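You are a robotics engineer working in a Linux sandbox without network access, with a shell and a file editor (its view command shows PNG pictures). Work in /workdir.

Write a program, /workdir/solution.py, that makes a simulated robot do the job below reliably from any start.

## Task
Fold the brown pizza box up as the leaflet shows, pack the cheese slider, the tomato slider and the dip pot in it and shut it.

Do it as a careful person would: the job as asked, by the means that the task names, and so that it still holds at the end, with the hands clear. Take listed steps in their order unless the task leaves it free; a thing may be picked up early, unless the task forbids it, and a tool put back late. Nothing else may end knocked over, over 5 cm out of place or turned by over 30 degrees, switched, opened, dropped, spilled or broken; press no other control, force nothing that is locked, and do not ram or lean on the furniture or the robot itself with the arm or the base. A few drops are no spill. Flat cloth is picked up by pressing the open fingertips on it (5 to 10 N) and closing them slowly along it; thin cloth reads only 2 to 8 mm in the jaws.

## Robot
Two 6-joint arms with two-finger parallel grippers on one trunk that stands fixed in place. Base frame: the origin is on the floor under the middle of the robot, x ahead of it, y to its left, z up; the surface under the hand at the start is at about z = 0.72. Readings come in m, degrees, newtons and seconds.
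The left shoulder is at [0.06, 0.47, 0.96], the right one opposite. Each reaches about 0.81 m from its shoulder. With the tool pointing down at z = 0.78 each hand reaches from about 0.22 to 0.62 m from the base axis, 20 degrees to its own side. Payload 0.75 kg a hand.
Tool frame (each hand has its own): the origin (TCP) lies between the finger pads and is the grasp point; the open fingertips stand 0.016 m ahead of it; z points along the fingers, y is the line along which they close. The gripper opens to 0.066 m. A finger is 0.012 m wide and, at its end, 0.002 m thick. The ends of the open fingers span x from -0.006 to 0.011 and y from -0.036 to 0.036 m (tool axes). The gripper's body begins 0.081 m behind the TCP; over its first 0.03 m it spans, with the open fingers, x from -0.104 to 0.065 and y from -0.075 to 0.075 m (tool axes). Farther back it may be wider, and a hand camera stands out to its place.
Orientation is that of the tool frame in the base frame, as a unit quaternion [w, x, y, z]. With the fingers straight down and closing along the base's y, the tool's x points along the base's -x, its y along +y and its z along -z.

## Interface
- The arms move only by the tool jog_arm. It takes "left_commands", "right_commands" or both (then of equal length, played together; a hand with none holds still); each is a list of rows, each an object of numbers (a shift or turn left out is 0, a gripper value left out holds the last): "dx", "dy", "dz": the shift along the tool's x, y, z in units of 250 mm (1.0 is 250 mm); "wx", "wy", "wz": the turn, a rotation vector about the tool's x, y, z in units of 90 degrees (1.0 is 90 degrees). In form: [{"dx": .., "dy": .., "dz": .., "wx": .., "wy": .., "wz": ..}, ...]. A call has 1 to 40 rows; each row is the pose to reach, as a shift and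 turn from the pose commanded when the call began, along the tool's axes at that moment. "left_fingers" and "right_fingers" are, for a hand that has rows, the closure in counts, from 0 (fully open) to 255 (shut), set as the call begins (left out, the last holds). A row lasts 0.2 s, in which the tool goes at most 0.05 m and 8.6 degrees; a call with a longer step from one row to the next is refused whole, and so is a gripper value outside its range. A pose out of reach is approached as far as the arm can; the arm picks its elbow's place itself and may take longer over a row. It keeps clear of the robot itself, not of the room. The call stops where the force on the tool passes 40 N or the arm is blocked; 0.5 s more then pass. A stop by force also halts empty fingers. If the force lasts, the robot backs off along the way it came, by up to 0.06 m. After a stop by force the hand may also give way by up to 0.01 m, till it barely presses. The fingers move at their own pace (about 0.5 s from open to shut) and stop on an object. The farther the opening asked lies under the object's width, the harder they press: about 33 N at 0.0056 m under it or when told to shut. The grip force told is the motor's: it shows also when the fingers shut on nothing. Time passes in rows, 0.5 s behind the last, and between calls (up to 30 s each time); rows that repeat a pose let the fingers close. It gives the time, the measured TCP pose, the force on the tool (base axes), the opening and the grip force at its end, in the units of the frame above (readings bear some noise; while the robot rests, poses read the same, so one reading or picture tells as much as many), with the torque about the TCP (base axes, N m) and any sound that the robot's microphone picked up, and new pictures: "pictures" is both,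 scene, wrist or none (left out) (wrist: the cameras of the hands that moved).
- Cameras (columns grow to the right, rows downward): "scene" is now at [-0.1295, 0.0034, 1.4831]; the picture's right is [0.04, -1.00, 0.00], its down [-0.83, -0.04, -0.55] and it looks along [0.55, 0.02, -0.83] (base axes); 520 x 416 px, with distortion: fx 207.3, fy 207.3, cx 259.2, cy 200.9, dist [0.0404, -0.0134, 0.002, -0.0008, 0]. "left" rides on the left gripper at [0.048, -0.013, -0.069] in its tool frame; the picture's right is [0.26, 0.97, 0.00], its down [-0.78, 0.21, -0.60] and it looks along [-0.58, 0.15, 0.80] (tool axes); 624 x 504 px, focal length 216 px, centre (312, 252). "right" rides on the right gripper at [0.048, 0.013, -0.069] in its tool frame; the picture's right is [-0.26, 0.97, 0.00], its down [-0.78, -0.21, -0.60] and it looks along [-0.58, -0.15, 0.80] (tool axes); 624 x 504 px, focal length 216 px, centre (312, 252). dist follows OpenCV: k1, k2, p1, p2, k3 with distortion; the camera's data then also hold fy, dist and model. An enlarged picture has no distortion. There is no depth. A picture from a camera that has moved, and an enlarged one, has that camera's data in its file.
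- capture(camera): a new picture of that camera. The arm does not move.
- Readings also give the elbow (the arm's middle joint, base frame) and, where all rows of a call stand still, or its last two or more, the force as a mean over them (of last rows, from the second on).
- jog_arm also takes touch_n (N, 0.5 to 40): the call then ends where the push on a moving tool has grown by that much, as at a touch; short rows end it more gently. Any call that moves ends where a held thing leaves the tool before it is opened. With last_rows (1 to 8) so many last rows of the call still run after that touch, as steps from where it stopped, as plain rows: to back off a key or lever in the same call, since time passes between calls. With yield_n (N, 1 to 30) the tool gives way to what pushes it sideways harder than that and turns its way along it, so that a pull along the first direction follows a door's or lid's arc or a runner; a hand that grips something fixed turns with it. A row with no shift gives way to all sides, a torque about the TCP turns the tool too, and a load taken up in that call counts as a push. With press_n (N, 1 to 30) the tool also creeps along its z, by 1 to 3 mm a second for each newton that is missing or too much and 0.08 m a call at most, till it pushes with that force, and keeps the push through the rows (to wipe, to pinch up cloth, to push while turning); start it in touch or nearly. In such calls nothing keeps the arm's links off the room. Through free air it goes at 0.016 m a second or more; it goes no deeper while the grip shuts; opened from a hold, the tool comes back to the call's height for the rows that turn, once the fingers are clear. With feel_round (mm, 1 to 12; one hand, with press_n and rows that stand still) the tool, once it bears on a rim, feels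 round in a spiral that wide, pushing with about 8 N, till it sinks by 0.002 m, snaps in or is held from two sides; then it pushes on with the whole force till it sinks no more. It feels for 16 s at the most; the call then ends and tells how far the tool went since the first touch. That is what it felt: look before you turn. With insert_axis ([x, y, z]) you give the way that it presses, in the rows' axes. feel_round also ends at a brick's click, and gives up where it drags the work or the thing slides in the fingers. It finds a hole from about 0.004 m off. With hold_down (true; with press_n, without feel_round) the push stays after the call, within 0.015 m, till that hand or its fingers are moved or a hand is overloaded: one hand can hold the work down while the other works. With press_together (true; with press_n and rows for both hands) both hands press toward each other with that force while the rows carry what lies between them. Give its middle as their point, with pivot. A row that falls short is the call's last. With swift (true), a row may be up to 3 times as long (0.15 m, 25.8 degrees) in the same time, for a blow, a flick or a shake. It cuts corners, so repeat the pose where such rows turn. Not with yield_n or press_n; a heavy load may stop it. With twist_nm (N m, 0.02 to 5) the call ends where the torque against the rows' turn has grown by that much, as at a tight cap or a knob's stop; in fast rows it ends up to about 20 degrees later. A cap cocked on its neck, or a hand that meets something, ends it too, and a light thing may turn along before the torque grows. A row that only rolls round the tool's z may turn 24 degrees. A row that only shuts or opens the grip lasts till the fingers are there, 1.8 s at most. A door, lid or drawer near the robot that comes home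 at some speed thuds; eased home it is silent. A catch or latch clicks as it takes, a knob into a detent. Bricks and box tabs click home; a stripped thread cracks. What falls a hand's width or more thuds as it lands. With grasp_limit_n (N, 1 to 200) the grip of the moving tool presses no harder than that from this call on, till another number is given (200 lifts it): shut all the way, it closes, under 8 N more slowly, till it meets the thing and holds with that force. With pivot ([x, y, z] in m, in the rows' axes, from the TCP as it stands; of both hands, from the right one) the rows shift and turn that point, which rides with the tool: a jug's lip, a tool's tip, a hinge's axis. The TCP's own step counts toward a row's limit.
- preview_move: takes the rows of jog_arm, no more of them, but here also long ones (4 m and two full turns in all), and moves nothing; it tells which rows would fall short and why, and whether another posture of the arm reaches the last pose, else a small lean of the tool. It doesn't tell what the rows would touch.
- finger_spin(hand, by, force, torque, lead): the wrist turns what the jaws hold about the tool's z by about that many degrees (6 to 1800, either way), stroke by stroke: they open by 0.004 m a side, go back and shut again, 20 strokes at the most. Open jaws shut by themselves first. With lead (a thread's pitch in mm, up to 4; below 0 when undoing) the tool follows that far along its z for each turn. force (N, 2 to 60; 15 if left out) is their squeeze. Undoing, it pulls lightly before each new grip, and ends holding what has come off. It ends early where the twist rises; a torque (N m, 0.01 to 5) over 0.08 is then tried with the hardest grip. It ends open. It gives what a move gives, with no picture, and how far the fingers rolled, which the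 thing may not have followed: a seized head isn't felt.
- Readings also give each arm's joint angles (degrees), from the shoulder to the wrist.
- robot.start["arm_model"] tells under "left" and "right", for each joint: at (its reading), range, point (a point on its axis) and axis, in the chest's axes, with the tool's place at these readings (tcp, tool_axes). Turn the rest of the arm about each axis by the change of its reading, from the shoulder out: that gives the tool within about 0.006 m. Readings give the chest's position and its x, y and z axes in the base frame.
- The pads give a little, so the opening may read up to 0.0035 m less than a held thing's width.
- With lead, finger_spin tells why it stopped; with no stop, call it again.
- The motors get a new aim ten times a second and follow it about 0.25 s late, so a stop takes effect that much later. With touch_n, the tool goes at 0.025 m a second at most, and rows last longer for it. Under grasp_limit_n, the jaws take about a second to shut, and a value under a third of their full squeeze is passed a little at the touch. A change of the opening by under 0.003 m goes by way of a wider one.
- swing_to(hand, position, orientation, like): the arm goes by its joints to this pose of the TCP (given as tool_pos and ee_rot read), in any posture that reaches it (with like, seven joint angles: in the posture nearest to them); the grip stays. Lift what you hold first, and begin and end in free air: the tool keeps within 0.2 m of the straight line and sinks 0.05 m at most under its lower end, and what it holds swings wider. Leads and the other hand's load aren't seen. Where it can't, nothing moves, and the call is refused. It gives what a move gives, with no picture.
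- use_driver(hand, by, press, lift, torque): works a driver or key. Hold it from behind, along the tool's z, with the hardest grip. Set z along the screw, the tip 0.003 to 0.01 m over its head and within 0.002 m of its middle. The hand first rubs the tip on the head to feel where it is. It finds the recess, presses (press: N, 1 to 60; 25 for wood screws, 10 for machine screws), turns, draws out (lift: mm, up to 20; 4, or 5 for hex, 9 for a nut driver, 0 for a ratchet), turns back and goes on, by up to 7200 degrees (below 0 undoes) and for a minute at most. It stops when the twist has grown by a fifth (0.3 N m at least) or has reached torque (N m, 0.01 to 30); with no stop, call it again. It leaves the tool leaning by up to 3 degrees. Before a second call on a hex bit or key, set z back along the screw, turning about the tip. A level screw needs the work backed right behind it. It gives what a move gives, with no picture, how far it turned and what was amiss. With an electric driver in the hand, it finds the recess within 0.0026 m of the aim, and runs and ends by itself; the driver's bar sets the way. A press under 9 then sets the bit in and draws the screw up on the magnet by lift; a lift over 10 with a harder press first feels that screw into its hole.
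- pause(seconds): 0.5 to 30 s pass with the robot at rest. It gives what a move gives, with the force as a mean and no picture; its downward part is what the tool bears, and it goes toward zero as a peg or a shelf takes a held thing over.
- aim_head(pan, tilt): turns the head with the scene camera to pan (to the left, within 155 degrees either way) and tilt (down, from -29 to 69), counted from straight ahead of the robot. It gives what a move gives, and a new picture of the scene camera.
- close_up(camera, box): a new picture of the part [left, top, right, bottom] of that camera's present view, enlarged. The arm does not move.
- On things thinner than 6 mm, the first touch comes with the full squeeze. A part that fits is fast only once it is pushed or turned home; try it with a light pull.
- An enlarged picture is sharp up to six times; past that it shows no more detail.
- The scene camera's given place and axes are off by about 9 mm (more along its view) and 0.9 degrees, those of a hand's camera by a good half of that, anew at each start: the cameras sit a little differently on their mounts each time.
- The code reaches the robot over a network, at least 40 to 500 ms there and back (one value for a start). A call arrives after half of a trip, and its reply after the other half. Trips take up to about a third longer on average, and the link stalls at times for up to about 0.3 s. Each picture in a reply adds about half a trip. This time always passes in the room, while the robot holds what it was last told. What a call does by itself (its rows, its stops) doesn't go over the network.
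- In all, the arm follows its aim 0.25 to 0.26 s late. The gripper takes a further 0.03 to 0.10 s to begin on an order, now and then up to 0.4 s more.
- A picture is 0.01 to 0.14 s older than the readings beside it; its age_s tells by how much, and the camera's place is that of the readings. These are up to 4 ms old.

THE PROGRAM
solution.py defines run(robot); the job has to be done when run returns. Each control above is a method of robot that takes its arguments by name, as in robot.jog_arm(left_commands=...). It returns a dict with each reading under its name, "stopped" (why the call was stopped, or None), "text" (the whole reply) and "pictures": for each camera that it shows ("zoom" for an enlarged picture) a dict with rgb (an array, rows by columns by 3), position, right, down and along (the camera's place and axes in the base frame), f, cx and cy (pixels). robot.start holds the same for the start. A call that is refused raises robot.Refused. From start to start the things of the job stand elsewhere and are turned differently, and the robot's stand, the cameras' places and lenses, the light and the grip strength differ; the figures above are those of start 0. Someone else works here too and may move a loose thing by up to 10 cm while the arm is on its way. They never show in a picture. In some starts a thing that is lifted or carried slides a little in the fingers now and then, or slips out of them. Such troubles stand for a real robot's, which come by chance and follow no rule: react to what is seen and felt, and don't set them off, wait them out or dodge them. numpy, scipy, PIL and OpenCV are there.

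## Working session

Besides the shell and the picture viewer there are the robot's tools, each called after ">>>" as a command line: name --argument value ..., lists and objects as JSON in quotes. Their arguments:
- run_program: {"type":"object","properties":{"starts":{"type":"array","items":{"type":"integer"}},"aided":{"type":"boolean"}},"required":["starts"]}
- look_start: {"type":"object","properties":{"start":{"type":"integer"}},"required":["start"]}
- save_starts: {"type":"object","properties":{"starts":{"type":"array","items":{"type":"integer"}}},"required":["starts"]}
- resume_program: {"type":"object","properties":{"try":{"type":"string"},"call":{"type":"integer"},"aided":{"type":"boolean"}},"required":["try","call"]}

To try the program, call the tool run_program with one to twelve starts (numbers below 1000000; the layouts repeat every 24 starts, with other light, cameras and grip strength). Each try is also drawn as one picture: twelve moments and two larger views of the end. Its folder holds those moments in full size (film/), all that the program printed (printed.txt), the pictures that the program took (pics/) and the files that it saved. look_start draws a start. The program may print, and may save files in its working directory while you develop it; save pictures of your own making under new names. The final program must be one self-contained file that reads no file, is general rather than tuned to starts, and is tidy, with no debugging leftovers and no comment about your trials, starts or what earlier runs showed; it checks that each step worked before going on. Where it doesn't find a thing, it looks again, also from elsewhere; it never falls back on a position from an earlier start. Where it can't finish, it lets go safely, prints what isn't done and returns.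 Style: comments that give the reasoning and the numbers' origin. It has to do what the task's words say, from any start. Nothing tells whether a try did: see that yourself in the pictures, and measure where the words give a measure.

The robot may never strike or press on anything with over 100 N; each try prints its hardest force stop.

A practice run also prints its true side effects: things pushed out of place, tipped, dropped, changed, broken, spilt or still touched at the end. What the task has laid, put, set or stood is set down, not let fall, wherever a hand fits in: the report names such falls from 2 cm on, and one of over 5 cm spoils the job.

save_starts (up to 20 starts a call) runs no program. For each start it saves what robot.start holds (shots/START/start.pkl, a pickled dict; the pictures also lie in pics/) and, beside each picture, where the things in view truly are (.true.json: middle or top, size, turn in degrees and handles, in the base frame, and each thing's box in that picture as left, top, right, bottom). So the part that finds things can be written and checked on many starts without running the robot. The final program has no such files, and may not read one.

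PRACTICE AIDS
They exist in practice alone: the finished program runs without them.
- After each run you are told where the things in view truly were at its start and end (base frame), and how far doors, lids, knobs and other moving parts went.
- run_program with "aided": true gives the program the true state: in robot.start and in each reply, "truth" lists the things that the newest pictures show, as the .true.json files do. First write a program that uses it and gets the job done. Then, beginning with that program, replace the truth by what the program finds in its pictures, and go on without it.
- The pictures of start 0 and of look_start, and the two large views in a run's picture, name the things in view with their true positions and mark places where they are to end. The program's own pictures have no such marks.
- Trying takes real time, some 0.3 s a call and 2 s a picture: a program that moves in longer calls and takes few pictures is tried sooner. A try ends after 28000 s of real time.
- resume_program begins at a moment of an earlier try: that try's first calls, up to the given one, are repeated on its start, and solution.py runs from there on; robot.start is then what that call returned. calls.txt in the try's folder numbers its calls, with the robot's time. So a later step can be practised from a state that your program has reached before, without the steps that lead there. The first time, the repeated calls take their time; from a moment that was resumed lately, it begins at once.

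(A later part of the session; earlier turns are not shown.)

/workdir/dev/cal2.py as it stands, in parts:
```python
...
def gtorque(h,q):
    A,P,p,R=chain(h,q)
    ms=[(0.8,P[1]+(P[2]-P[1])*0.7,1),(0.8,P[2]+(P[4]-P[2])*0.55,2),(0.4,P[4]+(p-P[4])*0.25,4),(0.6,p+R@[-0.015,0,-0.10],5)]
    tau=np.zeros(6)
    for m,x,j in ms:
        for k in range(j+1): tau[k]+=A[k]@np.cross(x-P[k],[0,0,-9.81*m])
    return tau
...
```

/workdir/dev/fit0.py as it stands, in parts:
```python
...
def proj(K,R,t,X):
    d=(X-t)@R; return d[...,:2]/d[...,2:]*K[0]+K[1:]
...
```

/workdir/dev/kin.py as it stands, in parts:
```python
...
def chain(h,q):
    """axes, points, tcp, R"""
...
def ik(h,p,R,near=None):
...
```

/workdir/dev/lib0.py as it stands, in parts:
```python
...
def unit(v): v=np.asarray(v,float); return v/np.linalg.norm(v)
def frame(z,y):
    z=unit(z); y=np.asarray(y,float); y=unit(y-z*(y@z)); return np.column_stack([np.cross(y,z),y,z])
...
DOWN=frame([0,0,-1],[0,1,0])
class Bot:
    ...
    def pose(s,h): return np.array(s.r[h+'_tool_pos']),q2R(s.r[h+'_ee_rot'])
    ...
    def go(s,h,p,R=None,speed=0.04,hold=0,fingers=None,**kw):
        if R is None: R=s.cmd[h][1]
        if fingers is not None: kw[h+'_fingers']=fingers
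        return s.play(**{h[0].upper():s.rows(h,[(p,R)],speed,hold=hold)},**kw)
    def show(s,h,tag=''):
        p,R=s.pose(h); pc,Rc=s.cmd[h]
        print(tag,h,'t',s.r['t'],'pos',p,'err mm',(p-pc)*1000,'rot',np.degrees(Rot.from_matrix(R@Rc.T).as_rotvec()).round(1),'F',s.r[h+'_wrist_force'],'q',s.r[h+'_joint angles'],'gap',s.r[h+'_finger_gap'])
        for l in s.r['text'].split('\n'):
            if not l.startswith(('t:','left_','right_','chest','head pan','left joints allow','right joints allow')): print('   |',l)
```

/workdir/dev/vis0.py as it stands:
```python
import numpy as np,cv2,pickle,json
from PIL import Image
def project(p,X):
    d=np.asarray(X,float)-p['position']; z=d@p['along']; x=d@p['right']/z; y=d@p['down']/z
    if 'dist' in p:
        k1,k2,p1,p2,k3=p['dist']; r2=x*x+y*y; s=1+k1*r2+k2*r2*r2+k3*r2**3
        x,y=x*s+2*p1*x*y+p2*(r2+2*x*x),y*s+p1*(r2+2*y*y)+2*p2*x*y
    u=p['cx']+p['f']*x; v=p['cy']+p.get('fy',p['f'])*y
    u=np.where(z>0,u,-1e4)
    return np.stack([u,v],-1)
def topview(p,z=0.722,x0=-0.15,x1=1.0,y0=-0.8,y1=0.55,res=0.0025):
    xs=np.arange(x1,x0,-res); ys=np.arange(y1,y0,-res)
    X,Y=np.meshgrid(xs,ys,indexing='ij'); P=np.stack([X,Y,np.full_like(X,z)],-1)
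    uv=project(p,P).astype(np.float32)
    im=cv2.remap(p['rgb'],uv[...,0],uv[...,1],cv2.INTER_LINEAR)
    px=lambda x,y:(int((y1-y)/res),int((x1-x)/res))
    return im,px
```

View /workdir/v/m.png

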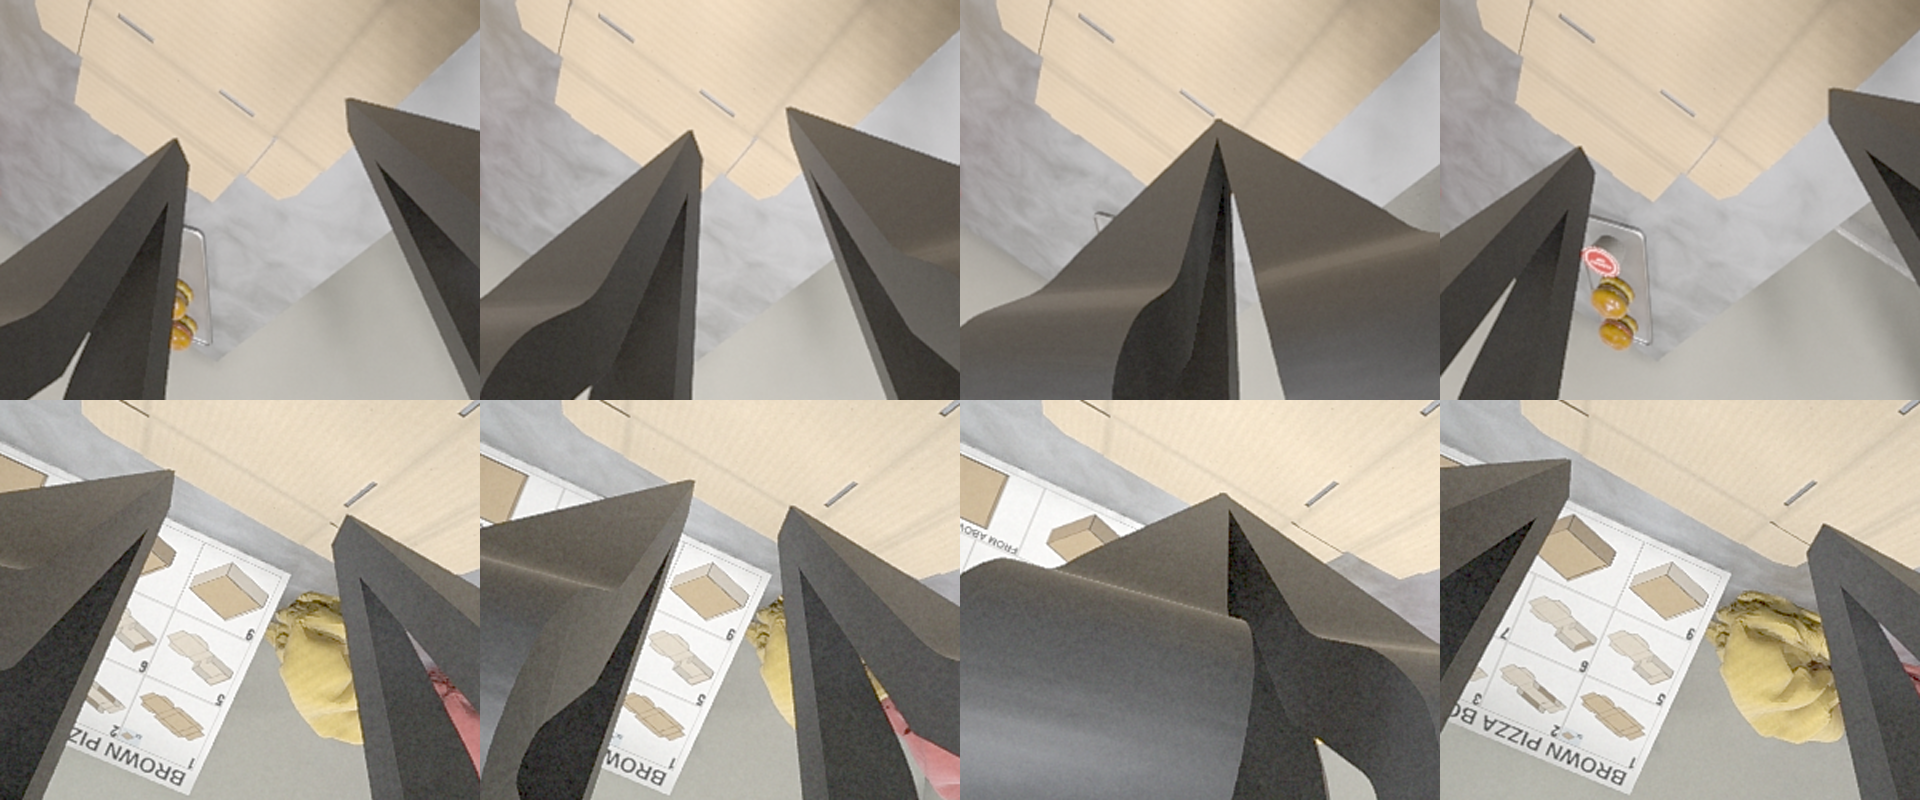

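```bash
cd /workdir && cat > dev/e3.py <<'EOF'
def run(robot):
    b=Bot(robot); log=[]
    b.go('right',np.array(b.cmd['right'][0])+[0,0,0.08],DOWN)
    b.go('right',[0.25,-0.5,1.08],DOWN)
    robot.aim_head(pan=10,tilt=25)
    cam=robot.capture(camera='scene')['pictures']['scene']
    p=np.array([0.42,0.05,1.25])
    view=unit(p-cam['position']); z=unit(np.cross(view,[0,0,1])); up=np.cross(z,view)
    for y in(view,-up):
      for f in(0,255):
        R=frame(z,y)
        for k in range(2): b.go('left',p,R,hold=5,fingers=f)
        b.show('left')
        pt,Rt=b.pose('left')
        for back,w in((0.06,100),(0.02,44)):
            d=pt-Rt[:,2]*back-cam['position']
            u,v=cam['cx']+cam['f']*d@cam['right']/(d@cam['along']), cam['cy']+cam['f']*d@cam['down']/(d@cam['along'])
            w=w*0.6 if w>50 else w
            r=robot.close_up(camera='scene',box=[int(u-w),int(v-w*0.8),int(u+w),int(v+w*0.8)])
            log.append((pt,Rt,r['pictures']['zoom']))
    pickle.dump(log,open('log.pkl','wb'))
EOF
cat dev/lib0.py dev/kin.py dev/e3.py > solution.py
```

```text
(no output)
```

>>> run_program --starts '[5]' --aided true

```text
start 5: the program ran to its end; ended at 30 s after 20 calls; force stops 0; side effects: none; picture: runs/009_start5/film.png
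truly, at the start (base frame, m): brown pizza box middle [0.385, -0.107, 0.721], turned 133.0 degrees; cheese slider middle [0.586, 0.17, 0.745], turned 40.0 degrees; brown pizza box inside top [0.383, -0.108, 0.723], turned 133.0 degrees; tomato slider middle [0.53, 0.238, 0.745], turned 80.0 degrees; dip pot middle [0.642, 0.103, 0.738], turned 40.0 degrees; brown pizza box left side middle [0.47, -0.197, 0.721], turned to 0.0 degrees (shut 90.0, open 0.0); brown pizza box back wall middle [0.298, -0.189, 0.721], turned to -0.0 degrees (shut 90.0, open 0.0); brown pizza box left back ear middle [0.384, -0.278, 0.721], turned to 0.0 degrees (shut 90.0, open 0.0); brown pizza box front wall middle [0.472, -0.025, 0.721], turned to -0.0 degrees (shut 90.0, open 0.0); brown pizza box right side middle [0.3, -0.017, 0.721], turned to 0.0 degrees (shut 90.0, open 0.0); brown pizza box left front ear middle [0.555, -0.117, 0.721], turned to -0.0 degrees (shut 90.0, open 0.0); brown pizza box right back ear middle [0.214, -0.097, 0.721], turned to 0.0 degrees (shut 90.0, open 0.0); brown pizza box wall top middle [0.494, -0.004, 0.721], turned to -0.0 degrees (shut 90.0, open 0.0); brown pizza box lid middle [0.215, -0.267, 0.721], turned to 0.0 degrees (shut 90.0, open 0.0); brown pizza box inner wall middle [0.516, 0.017, 0.721], turned to -0.0 degrees (shut 90.0, open 0.0); brown pizza box right front ear middle [0.385, 0.064, 0.721], turned to -0.0 degrees (shut 90.0, open 0.0)
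truly, at the end (base frame, m): brown pizza box middle [0.385, -0.107, 0.721], turned 133.0 degrees; cheese slider middle [0.586, 0.17, 0.745], turned 40.0 degrees; brown pizza box inside top [0.383, -0.108, 0.723], turned 133.0 degrees; tomato slider middle [0.53, 0.238, 0.745], turned 80.0 degrees; dip pot middle [0.642, 0.103, 0.738], turned 40.0 degrees; pizza box leaflet middle [0.509, -0.453, 0.853], turned -144.0 degrees; brown pizza box left lid wing middle [0.29, -0.352, 0.721], turned to 0.0 degrees (shut 90.0, open 0.0); brown pizza box lid flap middle [0.135, -0.342, 0.721], turned to 0.0 degrees (shut 90.0, open 0.0); brown pizza box lid middle [0.215, -0.267, 0.721], turned to 0.0 degrees (shut 90.0, open 0.0); brown pizza box left back ear middle [0.384, -0.278, 0.721], turned to 0.0 degrees (shut 90.0, open 0.0)
truly, parts that move: brown pizza box left side turns from 90 (shut) to 0 (open) degrees: 0 at the start, 0 to 0 on the way, 0 at the end; brown pizza box back wall turns from 90 (shut) to 0 (open) degrees: -0 at the start, -0 to -0 on the way, -0 at the end; brown pizza box left back ear turns from 90 (shut) to 0 (open) degrees: 0 at the start, 0 to 0 on the way, 0 at the end; brown pizza box front wall turns from 90 (shut) to 0 (open) degrees: -0 at the start, -0 to -0 on the way, -0 at the end; brown pizza box right side turns from 90 (shut) to 0 (open) degrees: 0 at the start, 0 to 0 on the way, 0 at the end; brown pizza box left front ear turns from 90 (shut) to 0 (open) degrees: -0 at the start, -0 to -0 on the way, -0 at the end; brown pizza box right back ear turns from 90 (shut) to 0 (open) degrees: 0 at the start, 0 to 0 on the way, 0 at the end; brown pizza box wall top turns from 90 (shut) to 0 (open) degrees: -0 at the start, -0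 to -0 on the way, -0 at the end
 left t 12.5 pos [0.419  0.0534 1.2463] err mm [-1.   3.4 -3.7] rot [0.5 0.4 0.4] F [-3.4, 2.0, -1.8] q [32.2, 9.5, 0.0, 80.1, 89.1, 54.0, -60.5] gap 0.0659
 left t 17.5 pos [0.4188 0.0527 1.2463] err mm [-1.2  2.7 -3.7] rot [0.6 0.  0.3] F [-3.3, 1.7, -1.8] q [32.2, 9.6, 0.0, 79.9, 89.0, 54.0, -60.7] gap 0.0
 left t 24.4 pos [0.4197 0.051  1.2472] err mm [-0.3  1.  -2.8] rot [ 0.4  0.1 -0.1] F [-3.0, 2.2, -2.0] q [32.3, 10.2, 0.0, 79.1, 89.0, 54.4, 29.6] gap 0.0659
 left t 29.3 pos [0.4198 0.0509 1.2475] err mm [-0.2  0.9 -2.5] rot [ 0.3  0.  -0.1] F [-1.5, 0.9, -0.9] q [32.3, 10.2, 0.0, 79.0, 89.0, 54.4, 29.6] gap 0.0
```

```bash
cd /workdir && d=$(ls -d runs/* | tail -1); python3 - <<EOF
import pickle,numpy as np,sys,cv2
sys.path.insert(0,'dev')
from vis0 import *
log=pickle.load(open('$d/log.pkl','rb'))
ims=[]
for k in(0,2,4,6):
    pt,Rt,p=log[k]
    res=0.0003
    zs=np.arange(-0.24,0.05,res); ws=np.arange(0.12,-0.12,-res); Z,W=np.meshgrid(zs,ws)
    ax=0 if k<4 else 1
    P=pt+Z[...,None]*Rt[:,2]+W[...,None]*Rt[:,ax]
    uv=project(p,P).astype(np.float32)
    im=cv2.remap(p['rgb'],uv[...,0],uv[...,1],cv2.INTER_CUBIC); im=(255*(im/255)**0.6).astype(np.uint8)
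    for z in np.arange(-0.24,0.05,0.02):
        for w in np.arange(-0.12,0.12,0.02): cv2.circle(im,(int((z+0.24)/res),int((0.12-w)/res)),3 if abs(z)+abs(w)<1e-6 else 1,(255,0,0),-1)
    ims.append(im)
Image.fromarray(np.vstack([np.hstack(ims[:2]),np.hstack(ims[2:])])).save('v/m.png')
EOF
```

```text
(no output)
```

View /workdir/v/m.png

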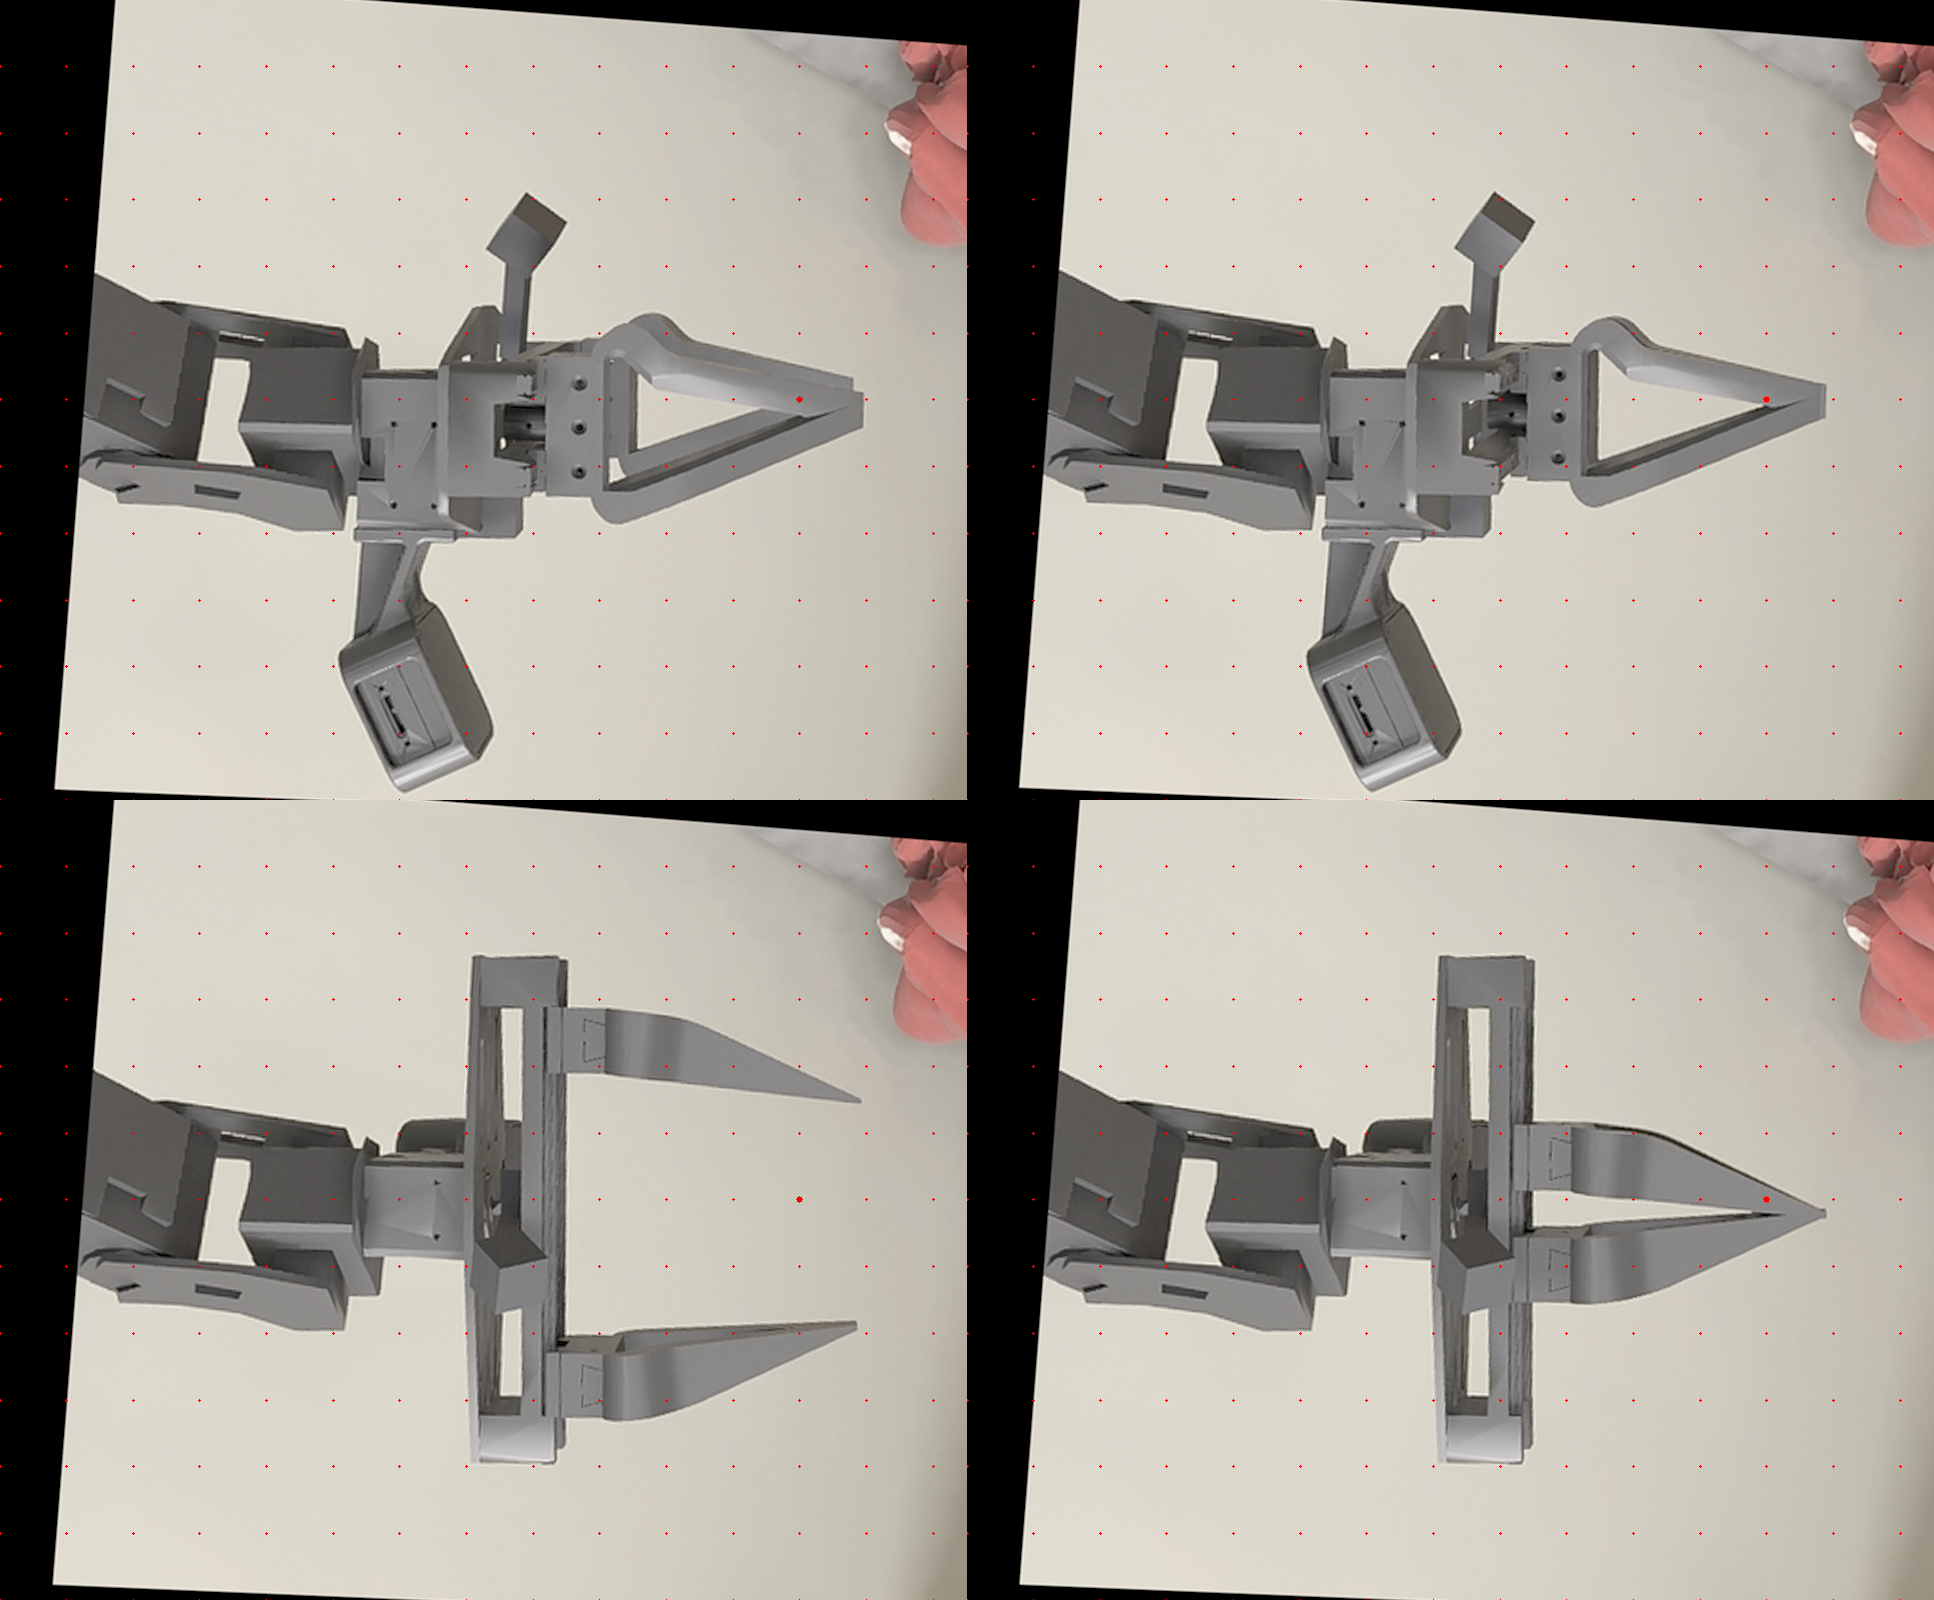

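```bash
cd /workdir && cat > dev/stiff.py <<'EOF'
import sys; sys.path.insert(0,'/workdir/dev')
from cal2 import *
for run in ['008_start5','008_start15']:
  D=pickle.load(open(f'runs/{run}/cal.pkl','rb'))
  for h in('right','left'):
    L=[];T=[];G=[]
    for o in D:
        if o['h']!=h: continue
        q=ik(h,o['p'],o['R'],near=o['q']); qc=ik(h,*o['cmd'],near=q)
        A,P,p,R=chain(h,q); tau=np.array([A[k]@(np.cross(p-P[k],o['F'])+o['M']) for k in range(6)])
        L.append(qc-q);T.append(tau);G.append(gtorque(h,q))
    L=np.array(L);T=np.array(T);G=np.array(G)
    print(run,h,'lag mean',np.degrees(L.mean(0)),'std',np.degrees(L.std(0)),'tau std',T.std(0),'mean',T.mean(0))
    for j in range(6):
        X=np.c_[T[:,j],G[:,j],np.ones(len(L))]; w=np.linalg.lstsq(X,L[:,j],rcond=None)[0]
        print('   j',j,'kp',round(-1/w[0],1),'grav',np.degrees(w[1:]),'res',np.degrees((X@w-L[:,j]).std()).round(2),'corr',np.corrcoef(L[:,j],T[:,j])[0,1].round(2))
EOF
python3 dev/stiff.py
```

```text
008_start5 right lag mean [-0.06 -0.14 -0.06  0.34  0.01 -0.25] std [0.23 0.58 0.4  0.37 0.23 0.5 ] tau std [0.32 0.44 1.31 0.12 0.93 0.05] mean [-0.07  0.31  0.19  0.01  0.14 -0.  ]
   j 0 kp 334.4 grav [ 0.   -0.07] res 0.23 corr -0.24
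   j 1 kp 937.1 grav [ 0.12 -1.07] res 0.55 corr -0.02
   j 2 kp 272.3 grav [-0.18  0.68] res 0.26 corr -0.75
   j 3 kp 56.1 grav [1.23 0.18] res 0.31 corr -0.32
   j 4 kp -1358.5 grav [ 0.47 -0.05] res 0.22 corr 0.1
   j 5 kp 9.1 grav [-2.29 -0.27] res 0.38 corr -0.65
008_start5 left lag mean [-0.01 -0.84  0.2  -0.71 -0.33  0.28] std [0.24 0.64 0.6  0.35 0.3  0.44] tau std [0.44 0.5  1.24 0.11 0.9  0.05] mean [-0.09  0.51  0.16  0.02  0.07 -0.  ]
   j 0 kp 1023.0 grav [ 0.   -0.01] res 0.24 corr -0.1
   j 1 kp 259.7 grav [-0.   -0.69] res 0.63 corr -0.17
   j 2 kp 372.4 grav [-0.05  0.44] res 0.57 corr -0.33
   j 3 kp 72.4 grav [ 0.12 -0.69] res 0.34 corr -0.25
   j 4 kp 866.8 grav [ 0.11 -0.36] res 0.29 corr -0.21
   j 5 kp 15.2 grav [-0.2   0.27] res 0.39 corr -0.43
008_start15 right lag mean [-0.02 -0.32  0.16  0.01 -0.03 -0.07] std [0.26 0.59 0.61 0.29 0.32 0.54] tau std [0.45 0.36 1.31 0.16 0.94 0.06] mean [-0.01  0.16 -0.21  0.01 -0.1   0.01]
   j 0 kp 260.2 grav [ 0.   -0.02] res 0.24 corr -0.38
   j 1 kp 238.1 grav [ 0.06 -0.73] res 0.59 corr -0.09
   j 2 kp 671.5 grav [-0.29  1.29] res 0.59 corr -0.23
   j 3 kp 412.3 grav [ 0.88 -0.11] res 0.26 corr -0.12
   j 4 kp 582.8 grav [-0.12 -0.04] res 0.31 corr -0.27
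   j 5 kp 9.3 grav [9.48 0.03] res 0.32 corr -0.73
008_start15 left lag mean [ 0.03 -0.47  0.11 -0.67 -0.28  0.34] std [0.22 0.67 0.66 0.34 0.41 0.49] tau std [0.55 0.62 1.42 0.11 1.1  0.05] mean [-0.11  0.43  0.4  -0.04  0.34 -0.01]
   j 0 kp 1371.2 grav [0.   0.03] res 0.22 corr -0.11
   j 1 kp 353.5 grav [ 0.2  -2.29] res 0.62 corr -0.18
   j 2 kp 393.3 grav [ 0.05 -0.06] res 0.63 corr -0.3
   j 3 kp -172.4 grav [ 0.46 -0.69] res 0.33 corr 0.09
   j 4 kp 562.5 grav [-1.07  0.06] res 0.36 corr -0.29
   j 5 kp 14.6 grav [-2.98  0.3 ] res 0.43 corr -0.38
```

```bash
cd /workdir && cat > dev/fing.py <<'EOF'
import sys; sys.path.insert(0,'/workdir/dev')
from cal2 import *
from fit0 import *
from PIL import Image
# finger model: apex outer (xa, yo, z), tip inner edge from (xa,yi) to (xb,yi); flanks
def segs(m,gap):
    xa,xb,yo,yi,z,ax,ay,cx,cy=m; out=[]
    for s in(1,-1):
        g=gap/2
        A0=np.array([xa,s*(g+yo),z]); out.append((A0+np.array([ax,s*ay,-1])*0.003,A0+np.array([ax,s*ay,-1])*0.022))
        out.append((np.array([xa-0.002,s*(g+yi),z]),np.array([xb+0.0015,s*(g+yi),z])))
        C0=np.array([xb,s*(g+yi),z]); out.append((C0+np.array([cx,s*cy,-1])*0.003,C0+np.array([cx,s*cy,-1])*0.03))
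    return out
def pts(m,gap):
    X=[];T=[]
    for a,b in segs(m,gap):
        for t in np.linspace(0,1,8): X.append(a+(b-a)*t);T.append((b-a)/np.linalg.norm(b-a))
    return np.array(X),np.array(T)
def match(gray,K,R,t,m,gap,r):
    X,T=pts(m,gap); u=proj(K,R,t,X); d=proj(K,R,t,X+T*1e-4)-u; n=np.c_[d[:,1],-d[:,0]]; n/=np.linalg.norm(n,axis=1)[:,None]
    inside=proj(K,R,t,np.c_[X[:,0]*0+0.002,np.sign(X[:,1])*(gap/2+0.006),X[:,2]*0-0.004]); n*=np.sign(((u-inside)*n).sum(1))[:,None]
    s=np.arange(-r-1,r+1.01,0.25); S=u[:,None]+n[:,None]*s[None,:,None]
    c=map_coordinates(gray,[S[...,1]-0.5,S[...,0]-0.5],order=1); g=c[:,8:]-c[:,:-8]
    k=g.argmax(1); w=np.clip(g-0.6*g.max(1)[:,None],0,None)*(abs(np.arange(g.shape[1])-k[:,None])<8)
    off=(w*s[4:-4]).sum(1)/(w.sum(1)+1e-9)
    return u+n*off[:,None],n,g.max(1)>30
cams=[]
MOUNT={('008_start5','right'):([-0.29,0.19,-0.04],[5.74,-3.23,-1.01]),('008_start5','left'):([0.33,0.77,0.06],[2.08,-1.99,0.6]),('008_start15','right'):([-0.47,0.06,-0.16],[5.4,-5.13,4.35]),('008_start15','left'):([0.11,-1.07,-0.13],[-5,-0.14,4.98])}
for run in['008_start5','008_start15']:
    log=pickle.load(open(f'runs/{run}/log.pkl','rb')); D=pickle.load(open(f'runs/{run}/cal.pkl','rb'))
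    for h in('right','left'):
        S=[o for o in D if o['h']==h and o['kind']=='pose' and o['e']<0.45 and o['n']>110]
        tm=S[0]['R'].T@(S[0]['tc0']-S[0]['p']); Rm=S[0]['R'].T@S[0]['Rc0']
        Rm=Rm@Rot.from_rotvec(np.radians(MOUNT[run,h][0])).as_matrix(); tm=tm+np.array(MOUNT[run,h][1])/1000
        L=[r for r in log if r['hand']==h]; p=L[0]['pictures'][h]; K=np.array([p['f'],p['cx'],p['cy']])
        ims=[]
        for g in(0.0659,0.045,0.025):
            Q=[r for r in L if abs(r[h+'_finger_gap']-g)<0.002]
            ims.append((np.mean([r[h+'_finger_gap'] for r in Q]),np.mean([r['pictures'][h]['rgb'].mean(-1) for r in Q],0)))
        cams.append((K,Rm,tm,ims))
x=np.r_[0.008,-0.002,0.002,0.0005,0.016,0.2,0.45,-0.38,0.12,np.zeros(24)]
def cam(x,i): y=x[9+6*i:15+6*i]; Q=Rot.from_rotvec(y[:3]).as_matrix(); return Q@cams[i][1],Q@cams[i][2]+y[3:]
for r in(14,10,6,3,2,2):
    M=[[match(im,c[0],*cam(x,i),x[:9],g,r) for g,im in c[3]] for i,c in enumerate(cams)]
    def res(x):
        o=[]
        for i,c in enumerate(cams):
            for (g,im),(m,n,ok) in zip(c[3],M[i]): o.append((((proj(c[0],*cam(x,i),pts(x[:9],g)[0])-m)*n).sum(1))[ok])
        return np.concatenate(o)
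    x=least_squares(lambda x:np.r_[res(x),(x[9:].reshape(4,6)/[0.01,0.01,0.01,0.003,0.003,0.003]).ravel(),(x[2]-x[3]-0.0015)/0.0005],x,loss='soft_l1',f_scale=0.5).x
    print(r,np.median(abs(res(x))),x[:5]*1000,x[5:9])
print((x[9:].reshape(4,6)*[57.3,57.3,57.3,1000,1000,1000]))
ims=[]
for i,c in enumerate(cams):
    g,im=c[3][0]; im=cv2.cvtColor(cv2.resize(im[150:300,180:440].astype(np.uint8),None,fx=3,fy=3),cv2.COLOR_GRAY2RGB)
    for u in proj(c[0],*cam(x,i),pts(x[:9],g)[0]): cv2.circle(im,(int((u[0]-180)*3),int((u[1]-150)*3)),1,(255,0,0),-1)
    ims.append(im)
Image.fromarray(np.vstack([np.hstack(ims[:2]),np.hstack(ims[2:])])).save('v/m.png')
EOF
python3 dev/fing.py
```

```text
14 0.08321036302572063 [ 8.23 -1.61  1.52 -0.07 14.99] [ 0.2   0.45 -0.35  0.1 ]
10 0.08020726551014505 [ 8.24 -1.62  1.51 -0.07 15.01] [ 0.2   0.45 -0.35  0.1 ]
6 0.0827097488922726 [ 8.24 -1.62  1.52 -0.07 15.01] [ 0.2   0.45 -0.35  0.1 ]
3 0.08185664076271157 [ 8.23 -1.63  1.52 -0.07 15.01] [ 0.2   0.45 -0.35  0.1 ]
2 0.08194608225988562 [ 8.24 -1.62  1.51 -0.07 15.  ] [ 0.2   0.45 -0.35  0.1 ]
2 0.08372890098435587 [ 8.24 -1.62  1.51 -0.07 15.  ] [ 0.2   0.45 -0.35  0.1 ]
[[ 0.01  0.12  0.35 -0.14 -0.08  0.7 ]
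 [-0.04  0.01  0.17 -0.06  0.11 -1.42]
 [ 0.01 -0.03  0.21 -0.21  0.13  1.45]
 [-0.06 -0.11 -0.3   0.41 -0.29 -0.72]]
```

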